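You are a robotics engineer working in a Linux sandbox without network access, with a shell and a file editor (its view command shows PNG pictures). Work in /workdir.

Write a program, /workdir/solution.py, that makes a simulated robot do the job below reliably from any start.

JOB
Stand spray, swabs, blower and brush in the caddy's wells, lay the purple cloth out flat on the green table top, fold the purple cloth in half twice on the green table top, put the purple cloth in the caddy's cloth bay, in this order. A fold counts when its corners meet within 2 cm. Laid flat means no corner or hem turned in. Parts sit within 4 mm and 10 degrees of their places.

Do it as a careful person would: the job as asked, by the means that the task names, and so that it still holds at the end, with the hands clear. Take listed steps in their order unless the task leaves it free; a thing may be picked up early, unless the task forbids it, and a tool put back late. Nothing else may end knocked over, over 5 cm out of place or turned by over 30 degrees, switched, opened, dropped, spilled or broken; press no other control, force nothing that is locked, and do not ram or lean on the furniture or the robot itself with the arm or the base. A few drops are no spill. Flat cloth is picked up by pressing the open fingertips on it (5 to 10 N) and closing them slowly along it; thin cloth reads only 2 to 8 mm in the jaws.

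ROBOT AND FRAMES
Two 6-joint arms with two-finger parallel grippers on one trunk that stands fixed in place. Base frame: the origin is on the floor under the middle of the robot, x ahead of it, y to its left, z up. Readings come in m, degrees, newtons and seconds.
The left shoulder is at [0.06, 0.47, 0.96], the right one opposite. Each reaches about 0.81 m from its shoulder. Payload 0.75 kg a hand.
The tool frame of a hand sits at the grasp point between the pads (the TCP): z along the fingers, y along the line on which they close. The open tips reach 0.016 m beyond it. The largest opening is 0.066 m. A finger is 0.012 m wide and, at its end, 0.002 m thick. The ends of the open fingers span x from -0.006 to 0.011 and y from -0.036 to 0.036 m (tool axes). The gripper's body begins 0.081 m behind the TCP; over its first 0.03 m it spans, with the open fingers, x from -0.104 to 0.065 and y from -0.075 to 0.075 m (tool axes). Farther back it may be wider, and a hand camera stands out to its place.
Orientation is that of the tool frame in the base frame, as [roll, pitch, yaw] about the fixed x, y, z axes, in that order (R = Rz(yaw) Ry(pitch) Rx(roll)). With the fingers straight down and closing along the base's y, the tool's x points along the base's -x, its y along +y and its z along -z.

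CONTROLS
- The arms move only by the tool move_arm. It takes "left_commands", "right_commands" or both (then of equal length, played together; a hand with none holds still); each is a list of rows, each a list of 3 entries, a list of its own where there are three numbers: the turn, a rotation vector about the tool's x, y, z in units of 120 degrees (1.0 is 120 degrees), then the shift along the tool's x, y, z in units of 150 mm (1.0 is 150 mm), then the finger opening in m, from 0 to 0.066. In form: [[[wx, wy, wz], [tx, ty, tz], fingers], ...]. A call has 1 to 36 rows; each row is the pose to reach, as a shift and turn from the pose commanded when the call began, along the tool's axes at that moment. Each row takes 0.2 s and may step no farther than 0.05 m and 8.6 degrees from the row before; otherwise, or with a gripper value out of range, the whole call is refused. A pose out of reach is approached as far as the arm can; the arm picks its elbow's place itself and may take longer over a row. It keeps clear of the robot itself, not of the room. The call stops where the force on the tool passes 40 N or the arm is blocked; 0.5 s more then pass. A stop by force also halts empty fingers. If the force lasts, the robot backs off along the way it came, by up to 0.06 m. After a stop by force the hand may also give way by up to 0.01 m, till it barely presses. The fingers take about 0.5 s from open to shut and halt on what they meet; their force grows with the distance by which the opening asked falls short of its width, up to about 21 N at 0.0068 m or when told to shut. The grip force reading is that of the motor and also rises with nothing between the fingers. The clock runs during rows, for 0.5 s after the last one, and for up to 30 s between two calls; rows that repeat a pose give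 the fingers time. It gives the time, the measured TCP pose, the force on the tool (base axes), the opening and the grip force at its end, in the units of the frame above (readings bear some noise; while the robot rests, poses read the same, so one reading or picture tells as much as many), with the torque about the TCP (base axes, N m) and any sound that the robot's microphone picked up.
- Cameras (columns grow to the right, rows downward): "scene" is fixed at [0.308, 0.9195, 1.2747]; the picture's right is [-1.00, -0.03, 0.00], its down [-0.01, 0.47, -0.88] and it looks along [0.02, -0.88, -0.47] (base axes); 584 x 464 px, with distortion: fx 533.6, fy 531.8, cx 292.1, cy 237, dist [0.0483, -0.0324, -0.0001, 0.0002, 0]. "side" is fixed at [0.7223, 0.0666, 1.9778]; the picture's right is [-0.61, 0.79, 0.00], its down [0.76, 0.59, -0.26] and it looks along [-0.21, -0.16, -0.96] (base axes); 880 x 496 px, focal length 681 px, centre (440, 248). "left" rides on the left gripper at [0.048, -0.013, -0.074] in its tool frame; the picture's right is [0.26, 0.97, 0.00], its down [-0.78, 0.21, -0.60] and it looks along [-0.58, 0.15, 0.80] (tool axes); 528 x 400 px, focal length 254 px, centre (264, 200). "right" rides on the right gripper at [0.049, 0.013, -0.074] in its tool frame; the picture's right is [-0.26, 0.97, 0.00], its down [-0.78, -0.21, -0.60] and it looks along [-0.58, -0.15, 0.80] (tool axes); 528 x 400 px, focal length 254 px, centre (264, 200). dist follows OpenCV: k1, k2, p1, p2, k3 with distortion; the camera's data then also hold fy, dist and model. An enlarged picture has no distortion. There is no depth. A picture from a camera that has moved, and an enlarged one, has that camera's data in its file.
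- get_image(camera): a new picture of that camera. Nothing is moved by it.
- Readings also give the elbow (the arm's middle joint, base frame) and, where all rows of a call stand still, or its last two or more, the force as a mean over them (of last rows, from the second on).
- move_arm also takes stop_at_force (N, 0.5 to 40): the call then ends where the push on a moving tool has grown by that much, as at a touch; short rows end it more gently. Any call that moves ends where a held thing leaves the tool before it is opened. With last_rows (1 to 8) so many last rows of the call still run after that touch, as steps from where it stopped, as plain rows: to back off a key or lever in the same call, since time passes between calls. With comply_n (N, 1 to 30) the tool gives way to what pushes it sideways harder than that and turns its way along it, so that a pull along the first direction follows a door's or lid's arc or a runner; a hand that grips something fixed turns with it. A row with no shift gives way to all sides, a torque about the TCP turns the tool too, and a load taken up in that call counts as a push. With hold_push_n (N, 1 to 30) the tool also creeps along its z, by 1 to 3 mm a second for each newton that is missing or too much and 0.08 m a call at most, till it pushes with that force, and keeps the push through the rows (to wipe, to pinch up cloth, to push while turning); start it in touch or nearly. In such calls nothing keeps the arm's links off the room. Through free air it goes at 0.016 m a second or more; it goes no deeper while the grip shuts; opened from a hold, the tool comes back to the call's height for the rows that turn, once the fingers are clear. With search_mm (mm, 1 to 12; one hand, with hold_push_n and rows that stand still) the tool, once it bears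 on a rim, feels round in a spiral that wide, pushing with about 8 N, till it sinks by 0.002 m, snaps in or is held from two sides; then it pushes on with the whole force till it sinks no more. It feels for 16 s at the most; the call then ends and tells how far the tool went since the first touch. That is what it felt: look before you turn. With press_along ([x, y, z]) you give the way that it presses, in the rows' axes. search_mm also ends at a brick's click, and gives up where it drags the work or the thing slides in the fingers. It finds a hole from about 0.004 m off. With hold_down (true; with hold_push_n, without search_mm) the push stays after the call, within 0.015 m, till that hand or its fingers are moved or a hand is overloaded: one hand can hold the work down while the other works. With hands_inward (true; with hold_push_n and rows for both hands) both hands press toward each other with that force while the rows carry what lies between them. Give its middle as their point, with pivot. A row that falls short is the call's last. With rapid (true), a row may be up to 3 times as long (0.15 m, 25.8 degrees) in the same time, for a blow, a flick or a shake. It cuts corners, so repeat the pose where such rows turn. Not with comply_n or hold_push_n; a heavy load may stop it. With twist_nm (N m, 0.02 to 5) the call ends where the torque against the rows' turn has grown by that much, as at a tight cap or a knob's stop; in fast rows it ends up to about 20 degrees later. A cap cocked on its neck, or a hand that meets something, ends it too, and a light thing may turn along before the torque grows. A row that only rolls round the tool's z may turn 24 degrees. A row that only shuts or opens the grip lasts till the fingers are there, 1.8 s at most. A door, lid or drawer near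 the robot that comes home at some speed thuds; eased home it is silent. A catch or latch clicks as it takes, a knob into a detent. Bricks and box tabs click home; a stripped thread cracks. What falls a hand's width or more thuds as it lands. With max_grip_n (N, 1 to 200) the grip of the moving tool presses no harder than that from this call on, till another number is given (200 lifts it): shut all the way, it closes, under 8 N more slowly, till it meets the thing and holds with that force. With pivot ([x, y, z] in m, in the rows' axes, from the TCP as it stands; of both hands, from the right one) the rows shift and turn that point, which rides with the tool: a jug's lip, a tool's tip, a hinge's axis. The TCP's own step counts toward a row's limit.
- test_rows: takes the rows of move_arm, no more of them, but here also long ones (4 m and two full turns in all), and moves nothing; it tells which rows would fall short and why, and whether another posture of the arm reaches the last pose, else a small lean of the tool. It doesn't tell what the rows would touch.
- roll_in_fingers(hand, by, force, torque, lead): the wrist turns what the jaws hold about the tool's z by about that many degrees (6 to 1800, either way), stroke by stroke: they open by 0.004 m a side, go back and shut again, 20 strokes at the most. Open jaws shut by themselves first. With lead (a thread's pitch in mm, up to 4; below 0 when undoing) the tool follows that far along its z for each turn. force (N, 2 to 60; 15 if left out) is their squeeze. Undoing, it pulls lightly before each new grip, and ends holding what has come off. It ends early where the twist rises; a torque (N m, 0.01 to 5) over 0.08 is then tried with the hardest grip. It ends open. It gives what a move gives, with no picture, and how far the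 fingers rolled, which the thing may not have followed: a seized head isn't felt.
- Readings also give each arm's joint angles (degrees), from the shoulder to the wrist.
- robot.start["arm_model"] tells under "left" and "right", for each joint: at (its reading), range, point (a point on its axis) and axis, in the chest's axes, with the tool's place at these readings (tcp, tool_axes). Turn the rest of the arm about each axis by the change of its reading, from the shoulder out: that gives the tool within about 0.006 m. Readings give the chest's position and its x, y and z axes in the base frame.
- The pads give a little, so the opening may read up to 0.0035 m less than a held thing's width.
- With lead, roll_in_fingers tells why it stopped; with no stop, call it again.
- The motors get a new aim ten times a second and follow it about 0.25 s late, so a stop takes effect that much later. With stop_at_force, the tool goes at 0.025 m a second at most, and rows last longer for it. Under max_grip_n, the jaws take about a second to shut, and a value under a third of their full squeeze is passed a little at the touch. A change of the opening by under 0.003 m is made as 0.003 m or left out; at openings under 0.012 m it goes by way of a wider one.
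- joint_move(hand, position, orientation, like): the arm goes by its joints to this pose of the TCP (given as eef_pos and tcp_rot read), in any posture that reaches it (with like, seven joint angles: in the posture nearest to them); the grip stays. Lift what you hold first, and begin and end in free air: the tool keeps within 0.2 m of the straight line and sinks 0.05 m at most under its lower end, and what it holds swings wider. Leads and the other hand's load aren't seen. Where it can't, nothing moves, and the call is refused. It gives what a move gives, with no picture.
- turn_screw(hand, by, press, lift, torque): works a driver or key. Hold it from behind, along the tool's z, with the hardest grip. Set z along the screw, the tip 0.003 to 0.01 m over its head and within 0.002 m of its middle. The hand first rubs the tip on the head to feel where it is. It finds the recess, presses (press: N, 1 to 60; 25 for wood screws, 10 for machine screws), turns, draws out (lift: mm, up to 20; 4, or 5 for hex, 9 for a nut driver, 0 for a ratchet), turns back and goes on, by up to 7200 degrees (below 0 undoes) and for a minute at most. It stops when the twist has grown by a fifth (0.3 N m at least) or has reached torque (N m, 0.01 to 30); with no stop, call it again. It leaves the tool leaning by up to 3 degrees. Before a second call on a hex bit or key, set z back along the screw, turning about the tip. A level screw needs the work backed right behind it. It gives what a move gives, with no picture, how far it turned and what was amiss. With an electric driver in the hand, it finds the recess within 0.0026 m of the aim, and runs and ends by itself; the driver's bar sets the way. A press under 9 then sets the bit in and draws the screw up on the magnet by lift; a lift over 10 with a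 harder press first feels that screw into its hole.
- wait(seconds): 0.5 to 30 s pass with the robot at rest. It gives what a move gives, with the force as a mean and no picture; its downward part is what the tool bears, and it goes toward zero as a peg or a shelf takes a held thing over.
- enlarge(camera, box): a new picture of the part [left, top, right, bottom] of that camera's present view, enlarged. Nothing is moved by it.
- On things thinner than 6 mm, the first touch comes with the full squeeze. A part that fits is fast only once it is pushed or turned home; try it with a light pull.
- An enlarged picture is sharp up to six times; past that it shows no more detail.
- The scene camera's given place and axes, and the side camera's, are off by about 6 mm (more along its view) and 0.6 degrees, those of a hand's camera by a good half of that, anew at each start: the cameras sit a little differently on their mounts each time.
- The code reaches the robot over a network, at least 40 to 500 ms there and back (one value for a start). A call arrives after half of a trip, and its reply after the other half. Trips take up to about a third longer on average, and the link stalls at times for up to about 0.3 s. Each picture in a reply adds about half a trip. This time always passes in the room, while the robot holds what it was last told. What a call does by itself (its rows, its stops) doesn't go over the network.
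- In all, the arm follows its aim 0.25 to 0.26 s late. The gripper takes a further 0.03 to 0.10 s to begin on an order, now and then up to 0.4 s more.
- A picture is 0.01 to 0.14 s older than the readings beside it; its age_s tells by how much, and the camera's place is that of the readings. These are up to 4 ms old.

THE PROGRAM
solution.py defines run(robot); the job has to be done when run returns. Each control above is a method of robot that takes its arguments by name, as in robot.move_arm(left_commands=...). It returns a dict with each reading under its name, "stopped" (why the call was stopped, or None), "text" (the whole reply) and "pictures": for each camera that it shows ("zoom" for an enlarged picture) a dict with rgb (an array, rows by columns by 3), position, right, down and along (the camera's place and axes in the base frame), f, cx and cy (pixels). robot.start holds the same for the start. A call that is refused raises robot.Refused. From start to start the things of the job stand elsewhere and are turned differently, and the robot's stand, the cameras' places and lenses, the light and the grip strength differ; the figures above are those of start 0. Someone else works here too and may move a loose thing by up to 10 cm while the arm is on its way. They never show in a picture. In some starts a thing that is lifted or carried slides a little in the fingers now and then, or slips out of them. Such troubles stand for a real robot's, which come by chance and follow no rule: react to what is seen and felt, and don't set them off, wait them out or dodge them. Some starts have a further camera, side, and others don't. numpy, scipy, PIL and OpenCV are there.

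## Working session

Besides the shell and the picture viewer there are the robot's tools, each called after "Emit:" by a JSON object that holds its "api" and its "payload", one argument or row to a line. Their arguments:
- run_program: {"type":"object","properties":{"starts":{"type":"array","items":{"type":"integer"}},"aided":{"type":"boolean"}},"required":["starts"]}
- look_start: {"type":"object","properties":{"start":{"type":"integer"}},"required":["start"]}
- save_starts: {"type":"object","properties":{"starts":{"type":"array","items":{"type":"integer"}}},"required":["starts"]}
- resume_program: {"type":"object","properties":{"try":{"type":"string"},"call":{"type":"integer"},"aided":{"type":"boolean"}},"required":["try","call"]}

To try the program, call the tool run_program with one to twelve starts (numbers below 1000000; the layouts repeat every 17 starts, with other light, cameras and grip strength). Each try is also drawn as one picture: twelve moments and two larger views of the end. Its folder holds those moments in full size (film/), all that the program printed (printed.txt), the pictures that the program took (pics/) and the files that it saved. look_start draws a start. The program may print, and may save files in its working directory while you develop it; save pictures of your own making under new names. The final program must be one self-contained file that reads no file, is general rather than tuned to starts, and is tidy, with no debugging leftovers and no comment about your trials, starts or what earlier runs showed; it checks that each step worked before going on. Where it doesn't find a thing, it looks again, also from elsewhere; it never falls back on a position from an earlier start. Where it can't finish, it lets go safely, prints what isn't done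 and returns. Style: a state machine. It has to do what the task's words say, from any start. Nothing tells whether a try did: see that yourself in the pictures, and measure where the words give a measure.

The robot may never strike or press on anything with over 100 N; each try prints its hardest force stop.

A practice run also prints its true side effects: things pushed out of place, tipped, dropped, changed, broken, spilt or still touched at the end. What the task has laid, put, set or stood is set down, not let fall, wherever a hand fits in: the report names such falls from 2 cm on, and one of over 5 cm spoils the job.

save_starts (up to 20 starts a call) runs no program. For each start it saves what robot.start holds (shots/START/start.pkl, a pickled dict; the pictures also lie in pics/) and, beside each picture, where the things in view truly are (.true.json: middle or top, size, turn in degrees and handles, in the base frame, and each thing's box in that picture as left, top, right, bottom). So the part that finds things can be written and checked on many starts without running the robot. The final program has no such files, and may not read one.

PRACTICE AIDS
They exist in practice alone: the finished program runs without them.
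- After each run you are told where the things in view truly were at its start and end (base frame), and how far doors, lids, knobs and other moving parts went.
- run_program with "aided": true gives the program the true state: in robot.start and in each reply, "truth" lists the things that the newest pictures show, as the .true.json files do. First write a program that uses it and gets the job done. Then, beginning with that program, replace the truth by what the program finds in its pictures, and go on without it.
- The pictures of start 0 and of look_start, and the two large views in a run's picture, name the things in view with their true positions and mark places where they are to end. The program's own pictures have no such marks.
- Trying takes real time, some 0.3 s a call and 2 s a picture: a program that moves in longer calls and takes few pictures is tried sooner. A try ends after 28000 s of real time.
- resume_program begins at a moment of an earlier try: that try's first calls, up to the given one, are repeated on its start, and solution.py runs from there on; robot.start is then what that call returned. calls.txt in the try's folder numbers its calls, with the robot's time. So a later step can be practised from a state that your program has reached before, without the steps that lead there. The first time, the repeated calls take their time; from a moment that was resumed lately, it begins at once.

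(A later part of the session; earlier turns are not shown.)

```bash
cd /workdir/runs; for s in 34 42; do echo == $s; grep -n -B4 -A26 '^fold' 094_start$s/log.txt | cut -c1-230 | head -50; done; for s in 46 48; do echo == $s; grep -n -B9 -A4 'slipped' 094_start$s/log.txt | cut -c1-230; done
```

```text
== 34
128-   smoothed 3 0.045
129-inspect  call 246 t 435.8 real 22.8
130-   scan d008 area 0.98  open 0.95 [[362, -114, 1], [411, -409, 1], [717, -377, 7], [663, -75, 7]]
131-     sheet [312, 299, 309, 310] fill 1.00 lacks [6, 5, -1, 8] raised [2, 1, 3, 3] at [420, -421] pairs [299, 304, 306, 308, 418, 442]
132:fold  call 254 t 455.9 real 23.2
133-   scan d009 area 0.97  open 0.94 [[360, -54, 1], [417, -345, 1], [714, -311, 6], [663, -12, 7]]
134-   nearer [0.0001 0.0698] misfit 0.0036
135-     sheet [306, 310, 304, 302] fill 1.00 lacks [5, 8, 0, 7] raised [2, 0, 2, 2] at [426, -357] pairs [297, 299, 303, 306, 413, 438]
136-   scan d010 area 0.96  open 0.94 [[365, -38, 1], [418, -330, 1], [715, -297, 6], [663, 0, 7]]
137-   nearer [0.0017 0.0168] misfit 0.0014
138-     sheet [307, 311, 302, 301] fill 1.00 lacks [4, 13, 0, 6] raised [2, 3, 3, 3] at [427, -338] pairs [297, 299, 300, 302, 410, 436]
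139-      sure left 0 29
140-      level left -0.0002 [0.07 0.12 0.13 0.07 0.1  0.13 0.16 0.1  0.32]
141-      level right 0.0004 [ 0.1   0.14  0.15  0.15  0.12 -0.   -0.11  0.17  0.3 ]
142-   ridge (array([ 0.7, -0.4,  7.9]), 'yaw -81 lean 43 slope -0.000', array([-7.8,  5.3,  9.1])) (array([0.7, 0.7, 2.5]), 'yaw -80 lean 2 slope 0.000', array([-7.2, -3. , 10.1]))
143-       pressed [-162  138 -158  140] w [0.0378, 0.0378]
144-       gathered [-153  133 -150  133] w [0.0147, 0.0145]
145-       shut [-154  126 -150  129] w [0.0017, 0.0017]
146-  snap 11 ridge [[0.365, -0.028, 0.741], [0.421, -0.33, 0.741], [0.699, -0.301, 0.746], [0.644, 0.004, 0.748]] 0.89 0.757 {}
147-  close 12 up [[-22, 300, -162], [0, -3, -160], [9, -18, -132], [-16, 287, -129]]
148-   widths [0.0017, 0.0017]
149-  close 13 down [[-293, -157, -44], [15, -144, -44], [25, -89, -44], [-282, -108, -44]]
150-inspect  call 318 t 575.6 real 30.1
151-   scan d014 area 0.56  open 0.54 [[360, -181, 1], [666, -165, 1], [676, -110, 1], [371, -133, 1]]
152-     sheet [173, 319, 167, 309] fill 1.01 lacks [5, 1, -3, 0] raised [0, 4, 2, 4] at [367, -180] pairs [49, 56, 297, 306, 306, 324]
153-spread  call 327 t 598.6 real 30.6
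154-   pair #3+123 q0.14 #2+119 q0.17 False
155-   shift [  0.008  -0.104 -15.   ]
156-inspect  call 333 t 613.5 real 31.5
157-   scan d015 area 0.55  open 0.55 [[346, -233, 1], [651, -299, 1], [673, -246, 1], [369, -187, 1]]
158-     sheet [308, 164, 312, 174] fill 1.01 lacks [0, -2, 1, 6] raised [7, 3, 4, 6] at [353, -234] pairs [51, 57, 304, 311, 313, 328]
== 42
284-   shift [ 0.    -0.074  0.   ]
285-inspect  call 486 t 843.4 real 46.8
286-   scan d018 area 0.99  open 0.96 [[416, -479, 3], [724, -418, 1], [657, -118, 1], [359, -179, 1]]
287-     sheet [309, 306, 309, 309] fill 1.00 lacks [5, 3, 1, 2] raised [2, 0, 1, 1] at [388, -471] pairs [305, 305, 307, 313, 434, 436]
288:fold  call 495 t 855.7 real 47.2
289-   scan d019 area 0.96  open 0.94 [[363, -413, 2], [664, -350, 1], [602, -52, 1], [324, -113, -36]]
290-   nearer [-0.0577  0.0737] misfit 0.0021
291-     sheet [302, 278, 317, 328] fill 0.99 lacks [2, 2, 4, 18] raised [0, 0, 6, 1] at [313, -404] pairs [287, 305, 305, 308, 417, 434]
292-      sure left 0 23
293-      level left 0.0001 [0.15 0.19 0.16 0.08 0.06 0.21 0.22 0.24 0.46]
294-      level right -0.0012 [ 0.04  0.04  0.02  0.05 -0.04 -0.05  0.06  0.09  0.24]
295-   ridge (array([ 0.4, -0.9,  5.6]), 'yaw -83 lean 30 slope 0.000', array([-8.9,  9.5,  9.7])) (array([-0. ,  1.7,  2. ]), 'yaw -82 lean 2 slope -0.001', array([-3.6, -0.8,  9.9]))
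296-       pressed [-126  157 -128  179] w [0.0378, 0.0379]
297-       gathered [-134  145 -120  169] w [0.0137, 0.0137]
298-       shut [-130  140 -114  171] w [0.0018, 0.0017]
299-  snap 20 ridge [[0.35, -0.406, 0.742], [0.631, -0.35, 0.741], [0.571, -0.043, 0.741], [0.305, -0.096, 0.712]] 0.9 0.756 {}
300-  close 21 up [[33, -32, -144], [44, -11, -147], [-17, 287, -138], [-6, 279, -164]]
301-   widths [0.0018, 0.0017]
302-  close 22 down [[54, -110, -29], [31, -109, -31], [-277, -131, -25], [-255, -167, -31]]
303-inspect  call 544 t 940.2 real 53.4
304-   scan d023 area 0.53  open 0.52 [[700, -187, 3], [677, -186, 1], [369, -209, 8], [391, -244, 1]]
305-     sheet [146, 319, 169, 332] fill 1.00 lacks [2, -2, 1, 18] raised [1, 7, 3, 1] at [353, -233] pairs [23, 42, 291, 308, 314, 331]
306-spread  call 553 t 962.7 real 54.0
307-   pair #2+146 q0.62 #1+142 q0.14 False
308-   shift [  0.01  -0.04 -15.  ]
309-inspect  call 559 t 976.0 real 54.8
310-   scan d024 area 0.52  open 0.52 [[691, -267, 3], [671, -259, 1], [365, -202, 8], [377, -241, 1]]
311-     sheet [312, 168, 332, 146] fill 1.00 lacks [-3, 0, 18, 3] raised [7, 1, 2, 3] at [340, -227] pairs [22, 42, 295, 311, 316, 333]
312-spread  call 567 t 994.1 real 55.2
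313-   pair #2+142 q0.69 #1+135 q0.11 True
314-   pinch left [ 0.403 -0.078] yaw 77 lean 30 0.0018
== 46
95-   pair #0+3 q0.78 #3+30 q0.02 False
96-   shift [-0.076  0.048  0.   ]
97-inspect  call 161 t 258.1 real 9.4
98-   scan d001 area 0.24  open 0.26 [[397, -25, 1], [376, -104, 0], [372, -273, 1], [494, -112, 1]]
99-spread  call 168 t 270.3 real 9.7
100-   pair #0+2 q0.82 #3+23 q0.08 True
101-   pinch left [ 0.392 -0.057] yaw 3 lean 43 0.0015
102-   pinch right [ 0.488 -0.131] yaw 53 lean 0 0.0
103-   pinch right [ 0.488 -0.131] yaw 53 lean 0 0.0019
104:trouble: the cloth was not carried to the end (it slipped out)
105-recover  call 186 t 326.5 real 15.1
106-inspect  call 193 t 343.3 real 16.7
107-   scan d002 area 0.25  open 0.26 [[349, -97, 1], [251, -204, 1], [369, -275, 1], [456, -206, 1]]
108-spread  call 200 t 353.8 real 16.9
--
124-spread  call 251 t 474.1 real 27.4
125-   pair #0+5 q0.74 #1+76 q0.00 False
126-   shift [-0.1  -0.01  0.  ]
127-inspect  call 257 t 491.1 real 28.5
128-   scan d008 area 0.50  open 0.49 [[291, -81, 1], [457, -56, 5], [281, -240, 1], [424, -356, 1]]
129-spread  call 264 t 503.4 real 28.8
130-   pair #0+5 q0.72 #1+61 q0.03 True
131-   pinch left [ 0.328 -0.091] yaw 88 lean 10 0.0015
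132-   pinch right [ 0.483 -0.046] yaw 120 lean 30 0.0015
133:trouble: the cloth was not carried to the end (it slipped out)
134-recover  call 276 t 542.0 real 31.9
135-inspect  call 283 t 557.9 real 33.5
136-   scan d009 area 0.26  open 0.28 [[475, -72, 1], [316, -68, 27], [319, -85, 1], [365, -49, 1]]
137-spread  call 291 t 574.0 real 33.9
== 48
109-   laid False short 0.012 t 344.7
110-  snap 4 unpinched [[0.539, -0.022, 0.743], [0.239, -0.084, 0.741], [0.323, -0.318, 0.741], [0.517, -0.208, 0.741]] 0.7 0.767 {}
111-inspect  call 200 t 367.0 real 17.6
112-   scan d005 area 0.75  open 0.73 [[539, -24, 1], [242, -86, 1], [318, -321, 1], [528, -216, 1]]
113-     sheet [299, 320, 275, 224] fill 0.94 lacks [9, 27, 16, -2] raised [4, 1, 1, 1] at [332, -339] pairs [192, 235, 247, 303, 313, 371]
114-spread  call 208 t 384.4 real 18.0
115-   pair #1+5 q0.41 #0+5 q0.56 True
116-   pinch left [ 0.276 -0.087] yaw -72 lean 10 0.0015
117-   pinch right [ 0.512 -0.022] yaw 72 lean 30 0.0015
118:trouble: the cloth was not carried to the end (it slipped out)
119-recover  call 220 t 418.3 real 20.4
120-inspect  call 227 t 439.8 real 22.5
121-   scan d006 area 0.27  open 0.27 [[325, 1, 1], [413, -47, 2], [239, -87, 2], [240, -159, 1]]
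122-spread  call 235 t 457.2 real 22.9
```

```bash
cd /workdir; wc -l src/*.py; cat src/h_fold.py
```

```text
   459 src/a_core.py
   237 src/b_caddy.py
   277 src/b_things.py
   205 src/c_survey.py
   377 src/d_stock.py
   154 src/dev.py
   251 src/e_clothsight.py
   414 src/f_cloth.py
   249 src/g_spread.py
   173 src/h_fold.py
   215 src/z_job.py
  3011 total
# ------------------------------------------------------------------ folding the cloth

class Folder:
    """Folds the cloth: lifts it by its middle line, so that the halves hang alike, and draws it onto the table."""

    RIDGE = 0.038       # the opening with which a ridge is pinched up
    AROUND = 0.05       # the opening with which the closed edge is taken
    BITE = 0.034        # how far within that edge the inner fingertip starts
    HIGH = 0.17         # how high the hands hold a hanging half
    DESCENT = ((0.18, 0.16), (0.15, 0.125), (0.1, 0.08), (0.04, 0.035), (0.0, 0.014))   # way left, and height
    INTO_BAY = ((0, 0.175), (0, 0.145), (0.25, 0.122), (0.53, 0.09), (0.78, 0.055), (1, 0.02))   # way done, and height

    def __init__(self, spreader):
        self.spreader, self.hands, self.site, self.arms = spreader, spreader.hands, spreader.site, spreader.arms

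    # ---- where to take hold

    def grips(self, places, turning=0):
        """For each hand a pose on the table, with the jaws across the line between the places and a little tilted; or None."""
        line, choices = heading(places[1] - places[0]), []
        for hand, place in zip(HANDS, places):
            wrists = {yaw: wrap(yaw - self.arms[hand].bearing(place)) for yaw in (line, line + 180)}
            options = [((wrist / 300) ** 2 + (lean / 60) ** 2, turn(at(0.033 * direction(line), 0)) @ hand_axes(yaw, lean))
                       for yaw, wrist in wrists.items() if max(abs(wrist), abs(wrist + turning)) < 145
                       for lean in self.hands.LEANS]
            choices.append([(cost, tip_pose(at(place, TABLE_Z), R)) for cost, R in options
                            if self.hands.can_press(hand, [place], R, self.RIDGE)])
            if not choices[-1]:
                return None
        return self.best_pair(choices)

    def best_pair(self, choices):
        """Of each hand's choices of (cost, pose), the cheapest two that keep the hands apart; or None."""
        pairs = sorted(itertools.product(*choices), key=lambda pair: pair[0][0] + pair[1][0])
        return next(((a, b) for (_, a), (_, b) in pairs
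                     if self.hands.apart(a, b) and self.hands.apart(a, b.shifted(0.04 * UP))), None)

    @staticmethod
    def across(sheet, side, insets):
        """Two places on the line from the middle of a side to the middle of the opposite one."""
        a, b = sheet.on_side(side), sheet.on_side(side + 2)
        return np.array([a + insets[0] * unit(b - a), b + insets[1] * unit(a - b)])

    def first_grips(self, sheet, shift=0):
        for side in sheet.side_facing(direction(100)), sheet.side_facing(direction(190)):
            places = self.across(sheet, side, (0.016, 0.016)) + shift
            poses = self.grips(places, wrap(-heading(places[1] - places[0])))
            if poses:
                return poses
        return None

    def second_grips(self, sheet, shift=0):
        return self.grips(self.across(sheet, sheet.side_facing(direction(90)), (0.02, 0.024)) + shift)

    def around(self, hand, point, inward):
        """Poses with one fingertip on the table beyond a point of an edge, and the other on the layers."""
        place = point + (self.BITE - self.AROUND / 2) * inward
        tilt = turn(0.08 * np.cross(at(inward, 0), UP))
        for yaw, lean in itertools.product(heading(inward) + np.array([90, -90]), self.hands.LEANS):
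            R, wrist = tilt @ hand_axes(yaw, lean), wrap(yaw - self.arms[hand].bearing(place))
            if abs(wrist) < 145 and self.hands.can_press(hand, [place], R, self.AROUND):
                # The hands lean apart already, as they must in the bay.
                leaning = R[1, 2] - (0.6 if hand == "right" else -0.3)
                yield (wrist / 300) ** 2 + 4 * leaning ** 2, tip_pose(at(place, TABLE_Z), R)

    def last_grips(self, sheet, shift=0):
        """For each hand a pose around the near edge, the closed one; or None."""
        side = sheet.side_facing(direction(180))
        a, b = sheet.on_side(side, 0.13) + shift, sheet.on_side(side, 0.87) + shift
        return self.best_pair([list(self.around(hand, point, direction(heading(b - a) + 90)))
                               for hand, point in zip(HANDS, (a, b))])

    def slide_for(self, sheet, grips):
        """The slide that brings the grips within reach; it takes the cloth over the table's edge only if it must."""
        spreader = self.spreader
        for overhang, gap in itertools.product((-0.04, -0.03, -0.06, -0.09, -0.13, -0.01, 0.01, 0.025, 0.045), (0.026, 0.016, 0.04)):
            x = max(spreader.edge - overhang, Site.STAND_X + 0.03) - sheet.outline[:, 0].min()
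            beside = sheet.outline[:, 0] + x > self.site.caddy.pose.p[0] - Caddy.HALF[0] - 0.015
            by = np.array([x, spreader.wall - gap - sheet.outline[beside, 1].max()])
            if all(grips(sheet, by + slack) for slack in ((0, 0), (0.004, -0.004), (0, 0.003))):
                return by
        raise Trouble("the hands cannot both get to the cloth")

    def within_reach(self, sheet, grips):
        """The poses in which to take hold, after sliding the cloth nearer if need be."""
        for _ in range(3):
            poses = grips(sheet)
            if poses:
                return poses
            by = self.slide_for(sheet, grips)
            ahead = min(0.4 * ((sheet.outline - sheet.middle) @ unit(by)).max(), 0.06)
            self.hands.drag(sheet.middle + ahead * unit(by), by)
            cloth = self.hands.scan(flat=True)
            was, sheet = sheet, sheet.moved_onto(cloth, by, self.spreader.edge)
            DEV.show("   nearer", by, "misfit %.4f" % sheet.misfit); DEV.sheet(self.site, Sheet(cloth))  # DEV
            if sheet.misfit > 0.008:
                break
            if cloth.outline[:, 0].min() > self.spreader.edge and abs(cloth.area / was.area - 1) < 0.03:
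                sheet = Sheet(cloth)
        raise Trouble("the cloth could not be slid within reach")

    # ---- drawing it down

    def carry(self, marks, most=45, tilt=(0, 0)):
        """Takes what both hands hold through marks of (the left hand's place, the heading of their line, height).

        They tilt by so many degrees about x and y; the part about y fades as they come down.
        """
        a, b = (self.arms[hand].pose.tip[:2] for hand in HANDS)
        axes, span = [steeper(self.arms[hand].pose.R, most) for hand in HANDS], norm(b - a) + 0.004
        way = []
        for place, line, height in [(a, heading(b - a), 0.08), (a, heading(b - a), self.HIGH)] + marks:
            tilted = turn(np.radians((tilt[0], tilt[1] * min(height / 0.09, 1), 0))) @ spin(line - heading(b - a))
            way.append(self.hands.both_aloft([at(place + aside * direction(line), TABLE_Z + height) for aside in (0, span)],
                                             [tilted @ R for R in axes]))
        DEV.way(self, way)  # DEV
        self.hands.together(way[:2])
        DEV.close(self, "up"); DEV.show("   widths", [a.width for a in self.arms.values()])  # DEV
        self.hands.together(way[2:3], rest=8)
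        DEV.mid(self, way)  # DEV
        self.hands.together(way[3:], step=0.02)
        DEV.close(self, "down")  # DEV
        self.hands.release(*HANDS)

    # ---- the steps

    def fold_once(self, sheet):
        """Leaves a strip that runs away from the robot, its closed edge toward the caddy."""
        hands = self.hands
        hands.pinch_ridge(self.within_reach(sheet, self.first_grips), self.RIDGE)
        a, b = (self.arms[hand].pose.tip[:2] for hand in HANDS)
        goal = np.array([max(self.spreader.edge, Site.STAND_X + 0.07) + 0.03, self.spreader.lane])
        start, line = goal - (0, self.DESCENT[0][0]), heading(b - a)
        self.carry([(a + share * (start - a), line * (1 - share), self.HIGH) for share in (0.25, 0.5, 0.75, 1)]
                   + [(goal - (0, left), 0, height) for left, height in self.DESCENT], most=10)
        hands.middle = goal + (0.14, -0.06)

    def fold_again(self, sheet):
        """Leaves a square with its newly closed edge toward the robot."""
        hands = self.hands
        hands.pinch_ridge(self.within_reach(sheet, self.second_grips), self.RIDGE, doubled=True)
        goal = np.array([max(self.spreader.edge, Site.STAND_X + 0.09) + 0.068, self.spreader.lane])
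        self.carry([(goal + (left, 0), -90, height) for left, height in self.DESCENT])
        hands.middle = goal + (0.05, -0.055)

    def stow(self, sheet):
        """Takes the folded cloth by its closed edge, sets its open edge down in the bay and lays it back from there."""
        hands, caddy = self.hands, self.site.caddy
        poses = self.within_reach(sheet, self.last_grips)
        hands.pinch_ridge(poses, self.AROUND, still=direction(heading(poses[1].tip - poses[0].tip) + 90))
        aside = Caddy.BAY[1] - 0.006 + np.array([0.5, -0.5]) * hands.span()
        # Tilted, the hands keep off the wells, and all layers point away from the way that they are drawn.
        tilt, near = (8, -25), -0.068
        axes = turn(np.radians((*tilt, 0))) @ self.arms["right"].pose.R
        far = next((x for x in (0.11, 0.1, 0.09, 0.08)
                    if hands.aloft("right", caddy.pose.point([x, aside[1], 0.135]), axes).R[2, 2] < -0.6), 0.07)
        self.carry([(caddy.pose.point([far + share * (near - far), aside[0], 0])[:2], np.degrees(caddy.place[2]) - 90, height)
                    for share, height in self.INTO_BAY], tilt=tilt)
        hands.middle = caddy.pose.point([*Caddy.BAY, 0])[:2]

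    def fetch(self, cloth):
        """Takes the cloth out of the bay again and puts it on the table."""
        place = cloth.inside(self.site.caddy.pose.point([*Caddy.BAY, 0])[:2], 0.025)
        poses = (tip_pose(at(place, TABLE_Z + Caddy.FLOOR_Z), hand_axes(yaw, lean))
                 for lean in self.hands.LEANS for yaw in (-45, -70, -20))
        pose = next((pose for pose in poses if self.site.allows("left", pose.shifted(-0.013 * UP), pose.shifted(0.04 * UP))
                     and self.hands.clear(pose.shifted(0.008 * UP), self.hands.GAP)), None)
        if pose is None:
            raise GiveUp("the cloth cannot be taken out of the caddy")
        self.site.use("left")
        self.hands.pinch("left", pose, direction(180))
        self.hands.rise(0.1, "left")
        self.spreader.put_down()
```

```bash
cd /workdir; cat src/f_cloth.py; cat src/z_job.py
```

```text
# ------------------------------------------------------------------ handling the cloth

class ClothHands:
    """What the hands can do with cloth: look at it, pinch, drag, smooth and carry it."""

    GAP = 0.04      # the opening with which cloth is pinched
    PUSH = 8        # how hard the fingertips press on it
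    LEANS = (0, 10, -10, 20, -20, 30, -30, 37, -35, 43)
    WAYS = np.array([unit(at(direction(a), z)) for a in range(0, 360, 15) for z in (-0.7, 0.0, 0.7)])

    def __init__(self, site):
        self.site, self.rig, self.arms = site, site.rig, site.arms
        self.seen = None        # the cloth's footprint at the last scan
        self.middle = None      # where it should be now

    # ---- looking

    def overhead(self, hand, target, aside, height):
        """A pose from which the hand's camera looks down on the target between the open fingers."""
        arm = self.arms[hand]
        line = arm.mount.R @ unit([0, 0.2, 1])
        for h, ahead in itertools.product(np.arange(height, 0.2, -0.04), (0, 0.04, 0.08)):
            eye = at(target + aside * h + (ahead, 0), TABLE_Z + h)
            for yaw in (150, 120, 90, -90, -120, -150, 0):
                R = hand_axes(arm.bearing(eye) + yaw)
                R = swing(R @ line, at(target, TABLE_Z) - eye) @ R
                pose = Pose(eye - R @ arm.mount.p, R)
                if self.site.allows(hand, pose):
                    return pose
        return None

    def locate(self, hand):
        """A rough footprint from one picture: from over the cloth's last place, else from anywhere."""
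        table = self.site.table
        centre = (table.low + table.high) / 2
        places = [centre + (0, dy) for dy in (-0.14, -0.32, 0.05, 0.25)]
        for place in places if self.middle is None else [self.middle] + places:
            for _ in range(3):
                pose = self.overhead(hand, place, np.array([-0.35, 0.0]), 0.5)
                if pose is None:
                    break
                self.site.travel(hand, pose, opening=OPEN)
                rough = Footprint([self.site.look(hand)], place, 0.42, cell=0.003)
                if not rough.found:
                    break
                if norm(rough.middle - place) < 0.07:
                    return rough
                place = rough.middle
        raise Trouble("the cloth is not to be seen")

    def look_down(self, hand, target, aside, rim):
        """An enlarged picture of a rim of points from over a target, as a list that is empty if there is none."""
        pose = self.overhead(hand, target, aside, np.clip(2.2 * np.linalg.norm(rim - target, axis=1).max(), 0.36, 0.5))
        if pose is None:
            return []
        self.site.travel(hand, pose)
        return [self.site.look(hand, np.c_[rim, np.full(len(rim), CLOTH_Z)])]

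    def scan(self, flat=False, hand="right", z=CLOTH_Z):
        """The cloth's footprint, from three sides; and from more if a part of it stayed hidden."""
        self.site.use(hand)
        cloth = self.locate(hand)
        rim = cloth.rim(0.025)
        views = [self.site.look(hand, np.c_[rim, np.full(len(rim), CLOTH_Z)])]
        for side in (300, 60):
            views += self.look_down(hand, cloth.middle, 0.27 * direction(side) - (0.06, 0), rim)
        for more in (0.03, 0.05, None):
            area = cloth.middle, np.linalg.norm(rim - cloth.middle, axis=1).max() + 0.02
            cloth = Footprint(views, *area, z=z)
            if not cloth.found:
                raise Trouble("the cloth is not to be seen")
            if len(cloth.unseen) < 6 or more is None:
                break
            rim = cloth.rim(more)
            views += self.look_down(hand, (cloth.middle + 2 * cloth.unseen[len(cloth.unseen) // 2]) / 3, np.array([-0.2, 0]), rim)
        if flat or cloth.area > 0.6 * CLOTH_SIDE ** 2:
            cloth = Footprint(cloth.registered_views(), *area, z=z)
        DEV.scanned(self.site, cloth, views)  # DEV
        self.seen, self.middle = cloth, cloth.middle
        return cloth

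    def make_sure(self, hand):
        """Checks that as much of the cloth's outline as the hand's camera shows is still where it was."""
        view = self.site.look(hand)
        rims = [np.c_[rim, np.full(len(rim), self.seen.z)] for rim in map(self.seen.rim, (-0.012, 0.014))]
        shown = np.min([view.sample(~view.hidden, rim[None]) for rim in rims], 0) > 0.99
        inner, outer = (view.sample(purpleness(view), rim[None]) > 0.5 for rim in rims)
        bare = view.sample(is_green(view.rgb), rims[0][None]) > 0.5
        wrong = (shown & (bare & ~inner | outer)).sum()
        DEV.show("      sure", hand, wrong, shown.sum())  # DEV
        if wrong > 4 + 0.3 * shown.sum():
            raise Trouble("the cloth has been moved")

    # ---- poses

    def clear(self, pose, opening):
        """Whether the hand keeps off the caddy and the things, and its body off the table."""
        skin = hand_skin(opening)
        points, body = pose.point(skin), skin[:, 2] < -0.05
        solids = [self.site.caddy, *self.site.things.values()]
        return (points[body, 2].min() > TABLE_Z + 0.012 and all(solid.gap(points[body]) > 0.008 for solid in solids)
                and all(solid.gap(points) > 0.003 for solid in solids))

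    def apart(self, *poses):
        """Whether the two hands, in these poses, keep off each other and off each other's forearm."""
        skins = [pose.point(hand_skin(self.GAP)) for pose in poses]
        if ((skins[1] @ self.WAYS.T).min(0) - (skins[0] @ self.WAYS.T).max(0)).max() < 0.012:
            return False
        for arm, pose, skin in zip(self.arms.values(), poses, skins[::-1]):
            q = arm.solve(pose)
            joints = arm.chain(arm.q if q is None else q)[1]
            if np.linalg.norm(np.linspace(joints[2], joints[4], 12)[:, None] - skin, axis=2).min() < 0.06:
                return False
        return True

    def can_press(self, hand, places, axes, gap=GAP):
        """Whether both fingertips can be pressed on the table at all of these places."""
        poses = [tip_pose(at(place, TABLE_Z + 0.005), axes) for place in places]
        return all(self.site.table.inset(pose.tip + np.outer((-gap, gap), axes[:, 1]) / 2).min() > 0.008
                   and self.clear(pose, gap)
                   and self.site.allows(hand, pose.shifted(-0.013 * UP), pose.shifted(0.04 * UP), opening=gap, margin=1.5)
                   for pose in poses)

    def levels(self, hand, places, yaw, gap=GAP):
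        """The axes of this yaw with which the hand can press on the places, the steepest first."""
        return (R for R in (hand_axes(yaw, lean) for lean in self.LEANS) if self.can_press(hand, places, R, gap))

    def level_like(self, hand, places, axes, gap=GAP):
        """The axes nearest to the given ones with which the hand can press on the places, or None."""
        yaw = lean_and_yaw(axes)[1]
        options = [hand_axes(yaw + by, lean) for by in (-24, -12, 0, 12, 24) for lean in self.LEANS]
        options.sort(key=lambda R: norm(R[:, 2] - axes[:, 2]) ** 2 + 3 * norm(R[:, 1] - axes[:, 1]) ** 2)
        return next((R for R in options if self.can_press(hand, places, R, gap)), None)

    def aloft(self, hand, tip, axes):
        """The pose with the shut fingers at a point, leaning from these axes and raised no more than is needed."""
        arm = self.arms[hand]
        way = at(direction(arm.bearing(tip) - 90), 0)
        leaning = [turn(np.radians(lean) * way) @ axes for lean in sorted(range(-32, 81, 4), key=abs)]
        leaning = [R for R in leaning if R[2, 2] < -0.15]
        poses = (tip_pose(tip + by * UP, R) for by in np.arange(0, 0.06, 0.006) for R in leaning)
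        pose = next((pose for pose in poses if arm.spans(pose) and self.clear(pose, 0.0)
                     and self.site.allows(hand, pose, opening=0.0, margin=1.5)), None)
        return pose or arm.drawn_in(tip_pose(tip + max(TABLE_Z + 0.12 - tip[2], 0) * UP, leaning[-1]))

    def both_aloft(self, tips, axes):
        way = at(direction(heading(tips[1] - tips[0]) - 90), 0)
        for tilt in np.radians(np.arange(0, 41, 5)):
            poses = [self.aloft(hand, tip, turn(side * tilt * way) @ R)
                     for hand, tip, R, side in zip(HANDS, tips, axes, (1, -1))]
            if self.apart(*poses):
                break
        return poses

    def pinches(self, hand, corner, yaws):
        """Ways to pinch a corner, given yaws with their costs, the best first: (cost, pose on the table)."""
        for cost, yaw in sorted(yaws):
            x, y = direction(yaw), direction(yaw + 90)
            place = corner.tip + sum(hem * (0.005 + (self.GAP / 2 + 0.002) * abs(y @ hem) + 0.007 * abs(x @ hem))
                                     for hem in corner.hems)
            for R in itertools.islice(self.levels(hand, [place], yaw), 4):
                yield cost + (1 - R[2, 2] ** 2) * 2, tip_pose(at(place, TABLE_Z), R)

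    # ---- one hand

    def giving(self, hand):
        """The way in which the arm gives when the table pushes its fingers up. Pressed against it, they do not slide."""
        reach = self.arms[hand].pose.tip - self.arms[hand].shoulder
        return unit(UP + at(unit(reach[:2]), 0) * min(1.25 * -reach[2] / norm(reach[:2]), 0.6))

    def bear(self, hand, rows, push):
        along = -self.giving(hand) @ self.arms[hand].aim.R
        return self.rig.send({hand: rows}, hold_push_n=push, press_along=along.tolist())

    def pressing(self, hand, rows, push):
        """Plays rows of (level shift and turn, opening) while the fingertips press on the table."""
        start = self.arms[hand].aim
        for _ in range(4):
            start = Pose(at(start.p, self.arms[hand].aim.p[2]), start.R)
            stopped = self.bear(hand, [(tip_pose(start.tip + at(move, 0), spin(sum(move[2:])) @ start.R), opening)
                                       for move, opening in rows], push)
            if not stopped:
                return
            # Cloth that shifts under the fingertips can end the call as a lost load would.
            row = re.search(r"row (\d+).*left the tool", stopped)
            if row is None:
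                break
            rows = rows[min(int(row[1]), len(rows)) - 1:]
        raise Trouble(f"the {hand} hand was stopped on the cloth ({stopped})")

    def approach(self, hand, pose, opening):
        """Brings the hand over a pose on the table."""
        if norm(self.rig.aimed(hand).tip - pose.tip - 0.05 * UP) > 0.003 or self.arms[hand].opening != opening:
            self.site.travel(hand, pose.shifted(0.05 * UP), opening=opening, height=TABLE_Z + 0.1)

    def touch(self, hand, pose, opening, push, within=0.004):
        """Comes down on a pose on the table, anew if it would miss it along the jaws, and presses."""
        arm = self.arms[hand]
        self.approach(hand, pose, opening)
        low = pose.shifted((0.003 + 0.008 * norm(pose.R[:2, 2])) * UP + 0.004 * self.giving(hand))
        arm.aim = arm.read
        self.site.move(hand, low, step=0.02)
        for _ in range(3):
            miss = low.tip - arm.pose.tip
            if abs(miss @ pose.R[:, 1]) < within and norm(miss) < max(within, 0.005):
                break
            aimed = self.rig.aimed(hand)
            again = tip_pose(aimed.tip + miss, low.R @ arm.pose.R.T @ aimed.R)
            self.site.move(hand, arm.drawn_in(again.shifted(0.035 * UP)), again, step=0.02)
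        self.pressing(hand, [((0, 0), opening)] * 6, push)

    def even_out(self, hands, least):
        """Rocks tilted, pressing hands toward level until their higher fingertips bear too, or the slope is the least."""
        arms = {hand: self.arms[hand] for hand in hands}
        sides = {hand: np.sign(arm.pose.R[2, 1]) for hand, arm in arms.items()}
        axes = {hand: sides[hand] * unit(np.cross(UP, arm.pose.R[:, 1])) for hand, arm in arms.items()}
        torques = {hand: [] for hand in hands}
        for by in [0.012] + [0.005] * 20:
            self.rig.send({hand: [(tip_pose(arm.aim.tip, turn(by * axes[hand]) @ arm.aim.R), arm.opening)]
                           for hand, arm in arms.items()})
            for hand, arm in list(arms.items()):
                torques[hand].append(-arm.torque @ axes[hand])
                slope, bears = sides[hand] * arm.pose.R[2, 1], torques[hand][-1] > np.median(torques[hand]) + 3.3 * arm.opening
                if slope < least + 0.028 * bears:
                    DEV.show("      level", hand, "%.4f" % arm.pose.R[2, 1], np.round(torques[hand], 2))  # DEV
                    del arms[hand]
            if not arms:
                break

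    def rise(self, by, *hands):
        ways = {}
        for hand in hands:
            arm = self.arms[hand]
            relieved = self.rig.aimed(hand).shifted((0.02 if arm.pressed else 0.0) * self.giving(hand))
            ways[hand] = [arm.drawn_in(relieved), arm.drawn_in(relieved.shifted(by * UP))]
        self.rig.follow(ways, 0.025)
        for arm in map(self.arms.get, hands):
            arm.aim = arm.read

    def hover(self, *hands):
        """Raises pressing hands until their fingertips are just clear of the cloth."""
        starts = {hand: self.arms[hand].pose.tip for hand in hands}
        for by in [0.012] + [0.004] * 8:
            low = [hand for hand in hands if self.arms[hand].pose.tip[2] < starts[hand][2] + 0.0015]
            if not low:
                break
            self.rig.follow({hand: [self.rig.aimed(hand).shifted(by * self.giving(hand))] for hand in low})

    def holds(self, hand):
        return self.arms[hand].opening == 0 and self.arms[hand].width > 0.0012

    def pinch(self, hand, pose, inward):
        """Pinches up the cloth at a pose on the table; if that fails, a little farther in."""
        for deeper in (0.0, 0.004, 0.012):
            self.touch(hand, pose.shifted(at(deeper * inward, 0)), self.GAP, self.PUSH)
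            self.pressing(hand, [((0, 0), opening) for opening in np.linspace(self.GAP, 0, 4)[1:]], self.PUSH)
            self.rise(0.02, hand)
            DEV.show("   pinch", hand, pose.tip[:2].round(3), "yaw %.0f lean %.0f" % (lean_and_yaw(pose.R)[1], np.degrees(norm(lean_and_yaw(pose.R)[0]))), self.arms[hand].width)  # DEV
            if self.holds(hand):
                return
        raise Trouble(f"the {hand} hand got no hold of the cloth")

    def unpinch(self, hand, outward):
        """Lets go while pressing, which spreads the pleat again. Only the outer jaw moves."""
        jaw = self.arms[hand].pose.R[:2, 1]
        away = jaw * np.sign(jaw @ outward) / 2 + 0.1 * outward
        self.pressing(hand, [((0, 0), 0.0)] * 6, 6)
        self.pressing(hand, [(away * w, w) for w in np.r_[np.linspace(0.014, self.GAP + 0.006, 4), self.GAP + 0.006]], 6)

    def release(self, *hands):
        """Opens shut fingers just a little, so that they push no cloth aside, and raises them."""
        shut = [hand for hand in hands if self.arms[hand].opening < 0.02]
< truncated lines 273-310 >
... other sweeps outward just over it. Returns whether it could."""
        for way in heading(outward) + np.array([0, 20, -20, 40, -40]):
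            out = direction(way)
            found = self.pressable([place + OPEN / 2 * out], (way + 90, way - 90), OPEN)
            if found and self.can_press(found[0], [place], found[1], 0.0):
                hand, R = found[0], turn(np.radians(3) * np.cross(at(out, 0), UP)) @ found[1]
                self.site.use(hand)
                self.touch(hand, tip_pose(at(place, TABLE_Z), R), 0.0, 4)
                self.pressing(hand, [(out * w / 2, w) for w in np.r_[np.linspace(0, OPEN, 9)[1:], OPEN]], 4)
                self.rise(0.04, hand)
                return True
        return False

    # ---- both hands

    def together(self, pairs, step=0.03, **options):
        """Takes both hands, with the cloth, through pairs of poses."""
        stopped = self.rig.follow({hand: [pair[i] for pair in pairs] for i, hand in enumerate(HANDS)}, step, **options)
        if stopped or not all(map(self.holds, HANDS)):
            raise Trouble(f"the cloth was not carried to the end ({stopped or 'it slipped out'})")

    def make_way(self):
        """Takes the right hand to where it waits for the left one to take hold."""
        tip = at((self.site.table.low[0] + 0.13, self.site.caddy.pose.p[1] - 0.55), TABLE_Z + 0.25)
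        self.site.travel("right", self.aloft("right", tip, hand_axes(0)))

    def part(self):
        """Takes the hands a little way from each other, and up."""
        away = at(unit((self.arms["left"].pose.tip - self.arms["right"].pose.tip)[:2]), 0)
        self.rig.follow({hand: [self.arms[hand].drawn_in(self.rig.aimed(hand).shifted(by * away + 0.02 * UP))]
                         for hand, by in zip(HANDS, (0.02, -0.07))}, 0.02)

    def gather(self, hands, width, still, push):
        """Narrows pressing hands to a width. Where `still` gives a way, their jaws on that side stay in place."""
        arms = {hand: self.arms[hand] for hand in hands}
        for _ in range(4):
            count = round((max(arm.opening for arm in arms.values()) - width) / 0.005)
            rows = {hand: [(arm.aim.shifted(at(still, 0) * (arm.opening - w) / 2), w)
                           for w in np.linspace(arm.opening, width, max(count, 0) + 1)[1:]] for hand, arm in arms.items()}
            if count < 1 or not self.rig.send(rows):
                return
            DEV.show("        cut short at", [a.width for a in self.arms.values()], [a.force for a in self.arms.values()])  # DEV
            for hand, arm in arms.items():
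                self.pressing(hand, [((0, 0), max(arm.width, width))] * 6, push)

    def shut(self, hands):
        """Shuts hands slowly. Returns those in which the cloth has wedged crosswise instead of folding."""
        for width, rows in ((0.007, 3), (0.003, 1), (0.0, 1)):
            self.rig.set_fingers(dict.fromkeys(hands, width), rows)
        DEV.moved(self, "shut"); DEV.snap("ridge")  # DEV
        return [hand for hand in hands if self.arms[hand].width > 0.0055]

    def raise_ridge(self, poses, gap, still, doubled):
        """Presses hands on their poses, gathers the cloth, and shuts them.

        They shut just clear of the table; but on a doubled cloth still pressing, or the lower layer would drop out.
        """
        push, width, slope = (6, 0.017, 0.025) if norm(still) else (self.PUSH, 0.015, -0.015)
        for hand, pose in poses.items():
            self.touch(hand, pose, gap, push, within=0.0015)
        self.even_out(poses, slope)
        DEV.show("   ridge", *[(((self.arms[h].pose.tip - p.tip) * 1e3).round(1), "yaw %.0f lean %.0f slope %.3f" % (lean_and_yaw(p.R)[1], np.degrees(norm(lean_and_yaw(p.R)[0])), self.arms[h].pose.R[2, 1]), self.arms[h].force) for h, p in poses.items()]); DEV.moved(self, None)  # DEV
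        self.gather(poses, width, still, push)
        DEV.moved(self, "gathered")  # DEV
        if not doubled:
            self.hover(*poses)
        return self.shut(poses)

    def pinch_ridge(self, poses, gap, still=(0, 0), doubled=False):
        """Both hands pinch at once, which raises a straight ridge between them."""
        self.make_way()
        self.approach("left", poses[0], gap)
        self.make_sure("left")
        poses = dict(zip(HANDS, poses))
        wedged = self.raise_ridge(poses, gap, still, doubled)
        if len(wedged) == 1:    # lifted by the other hand, the ridge sharpens
            DEV.show("   !! wedged 1", wedged)  # DEV
            other = HANDS[wedged[0] == "left"]
            self.rig.set_fingers({wedged[0]: 0.017}, rows=2)
            self.rig.go(other, self.rig.aimed(other).shifted(0.012 * UP), step=0.006)
            wedged = self.shut(wedged)
        if wedged:              # a wider bite on one side makes it fold elsewhere
            DEV.show("   !! wedged 2", wedged)  # DEV
            self.release(*wedged)
            wider = {hand: poses[hand].shifted(0.007 * at(still if norm(still) else poses[hand].R[:, 1], 0)) for hand in wedged}
            wedged = self.raise_ridge(wider, gap + 0.014, still, doubled)
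        self.rise(0.02, *HANDS)
        if wedged or not all(map(self.holds, HANDS)):
            raise Trouble("a hand got no proper hold of the cloth")

    def span(self):
        return norm(self.arms["left"].pose.tip - self.arms["right"].pose.tip)

    def stretch(self):
        """Draws the right hand away from the left until the cloth between them is taut. Returns their distance."""
        arm = self.arms["right"]
        for _ in range(7):
            was, away = self.span(), unit(arm.pose.tip - self.arms["left"].pose.tip)
            self.rig.send({"right": [(arm.aim, 0.0)] * 14}, hold_push_n=2, press_along=(away @ arm.aim.R).tolist())
            if self.span() < was + 0.02:
                break
        DEV.show("   stretch %.3f %.3f" % (was, self.span()))  # DEV
        for arm in self.arms.values():
            arm.aim = arm.read
        return self.span()
# ------------------------------------------------------------------ the job

class Job:
    """The state machine. Each state is a method that returns the next state, or None at the end."""

    TIME = 4600     # the seconds that the job may take
    SLACK = 0.004   # how much a shape of the cloth may be off beyond its aim, and still be within what is asked

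    def __init__(self, robot):
        self.site = Site(Rig(robot))
        self.stocker = Stocker(self.site)
        self.hands = ClothHands(self.site)
        self.spreader = Spreader(self.hands)
        self.folder = Folder(self.spreader)
        self.name = self.near = None    # the thing that is being put away, and where it was last
        self.cloth = self.sheet = None  # the cloth as it was last seen
        self.folds = 0                  # how many folds were begun since it lay flat
        self.neat = True                # whether each shape since then was clearly within what is asked
        self.stowed = False
        self.visits = collections.Counter()

    def count(self, what, limit):
        """Gives up when the same thing has been tried too often, or too long."""
        self.visits[what] += 1
        if self.visits[what] > limit or self.time > self.TIME:
            raise GiveUp(f"too many tries to {what}")

    @property
    def time(self):
        return self.site.rig.reply["time_s"]

    @property
    def slack(self):
        """How far off a shape is put up with. It grows as the time for another try runs out."""
        return np.interp(self.time, [900, self.TIME - 1000, self.TIME - 300], [0, self.SLACK, 0.025])

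    def run(self, state):
        while state:
            DEV.state(self, state)  # DEV
            try:
                state = state()
            except GiveUp as reason:
                print("giving up:", reason)
                state = self.give_up
            except (Trouble, ArithmeticError, LookupError, ValueError) as trouble:
                print("trouble:", trouble)
                None if isinstance(trouble, Trouble) else DEV.show(_tb.format_exc())  # DEV
                state = self.recover

    def survey(self):
        self.site.survey()
        self.stocker.take_stock()
        return self.next_thing

    def next_thing(self):
        self.name = next((name for name in SHAPES if name not in self.stocker.seated), None)
        if self.name is None:
            return self.finish if self.stowed else self.inspect
        self.near = None
        return self.pick if self.name in self.site.things else self.seek

    def seek(self):
        self.count(f"find the {self.name}", 8)
        self.stocker.seek(self.name, self.near)
        return self.pick

    def pick(self):
        self.count(f"pick up the {self.name}", 9)
        thing = self.site.things[self.name]
        self.near = thing.along(0.04)
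        hand, grasp = self.stocker.plan_pick(thing)
        DEV.show("   grasp", hand, "yaw %.0f lean %.0f" % (lean_and_yaw(grasp.R)[1], np.degrees(norm(lean_and_yaw(grasp.R)[0]))))  # DEV
        return self.seat if self.stocker.pick(hand, self.name, grasp) else self.seek

    def seat(self):
        stocker = self.stocker
        for _ in range(2):
            goal = stocker.fit_to_seat(stocker.hand, stocker.held)
            if goal is None:
                break
            stocker.carry(goal)
            if stocker.seat():
                stocker.let_go()
                return self.check_seat
        return self.set_aside

    def check_seat(self):
        stocker, well = self.stocker, self.site.caddy.well(self.name)
        if stocker.is_seated(self.name, self.site.look("left")) or stocker.is_seated(self.name, stocker.glance(well)):
            stocker.seated.append(self.name)
            return self.next_thing
        self.near = well
        return self.seek

    def set_aside(self):
        """Puts the held thing down where it can be taken with a better grasp."""
        stocker = self.stocker
        near = self.site.arms[stocker.hand].pose.p
        goal = (stocker.fit_to_stand(stocker.hand, stocker.held, near)
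                or stocker.fit_to_lay(stocker.hand, stocker.held, near))
        if goal is None:
            raise GiveUp(f"there is no place to put the {self.name} down")
        self.near = goal.p
        stocker.set_down(goal)
        return self.seek

    def recover(self):
        """After a stop or a loss: goes on from what the hand now holds."""
        self.count("recover", 25)
        stocker = self.stocker
        if self.site.table is None:
            return self.survey
        if self.name is None:
            self.spreader.put_down()
            return self.check_wells if self.stowed else self.inspect
        if stocker.hand and self.site.arms[stocker.hand].width > 0.003:
            stocker.feel_and_see()
            stocker.lift(0.06)
            return self.seat
        if stocker.hand:
            self.near = self.site.arms[stocker.hand].pose.p
            stocker.hand = stocker.held = None
        for hand, arm in self.site.arms.items():
            if arm.pose.tip[2] < Site.SAFE_Z - 0.02:
                self.site.rig.go(hand, arm.drawn_in(stocker.backed_off(self.site.rig.aimed(hand), 0.12)), step=0.025)
        thing = self.site.things.get(self.name)
        if thing and norm((thing.foot - self.site.caddy.well(self.name))[:2]) < 0.01:
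            return self.check_seat
        return self.seek

    def inspect(self):
        """Looks at the cloth, and goes on from the shape that it has."""
        self.count("get the cloth into shape", 80)
        self.cloth = self.hands.scan(flat=self.folds > 0)
        self.sheet = Sheet(self.cloth)
        DEV.sheet(self.site, self.sheet)  # DEV
        if self.site.caddy.beyond_bay(self.cloth.middle[None])[0] < 0:
            return self.check_bay
        while self.folds and not self.sheet.folded(self.folds, self.slack):
            self.folds -= 1
        if self.folds:
            self.neat &= self.sheet.folded(self.folds, self.SLACK)
            return self.fold if self.folds == 1 else self.stow
        if self.spreader.rough_corners(self.sheet):
            return self.smooth
        self.neat = self.sheet.flat(self.SLACK)
        return self.fold if self.sheet.flat(self.slack) else self.spread

    def spread(self):
        self.spreader.open_out(self.cloth)
        return self.inspect

    def smooth(self):
        self.spreader.smooth(self.cloth, self.sheet)
        return self.inspect

    def fold(self):
        self.folds += 1
        (self.folder.fold_once if self.folds == 1 else self.folder.fold_again)(self.sheet)
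        return self.inspect

    def stow(self):
        self.stocker.check_caddy()
        self.folder.stow(self.sheet)
        return self.check_bay

    def check_bay(self):
        self.count("put the cloth in the bay", 6)
        self.cloth = self.hands.scan(flat=True, hand="left", z=CLOTH_Z + Caddy.FLOOR_Z)
        self.stocker.follow_caddy(self.cloth.views[0])
        self.sheet = Sheet(self.cloth)
        beyond = self.site.caddy.beyond_bay(self.cloth.outline)
        DEV.sheet(self.site, self.sheet); DEV.show("   beyond bay %.4f" % beyond.max(), self.site.caddy.place)  # DEV
        if beyond.min() > 0:
            return self.inspect
        self.stowed = self.folds == 2 and beyond.max() < 0.004 and self.sheet.folded(2, self.slack + 0.01)
        return self.check_wells if self.stowed else self.fetch

    def fetch(self):
        self.folds = 0
        self.folder.fetch(self.cloth)
        return self.inspect

    def check_wells(self):
        """Makes sure that the work with the cloth has left the four things in their wells."""
        stocker, doubtful = self.stocker, list(self.stocker.seated)
        for aside in (80, 0, 40, -40):
            wells = [self.site.caddy.well(name) for name in doubtful]
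            view = wells and stocker.glance(np.mean(wells, 0), (aside, 0))
            doubtful = [name for name in doubtful if view and not stocker.is_seated(name, view)]
        for name in doubtful:
            stocker.look_for_stray(name)
        return self.next_thing

    def finish(self):
        for hand in HANDS:
            self.site.park(hand)
        if self.stowed and not self.neat:
            print("not sure: the cloth's corners may not meet within 2 cm")
        return None

    def give_up(self):
        """Lets go safely and tells what is not done."""
        for step in self.set_aside if self.stocker.hand else self.spreader.put_down, self.finish:
                step()
        undone = [f"the {name} is not in its well" for name in SHAPES if name not in self.stocker.seated]
        undone += ["the cloth is not folded twice"] * (self.folds < 2) + ["the cloth is not in its bay"] * (not self.stowed)
        print("not done:", "; ".join(undone) or "the last check")
        return None


def run(robot):
    job = Job(robot)
    job.run(job.survey)
```

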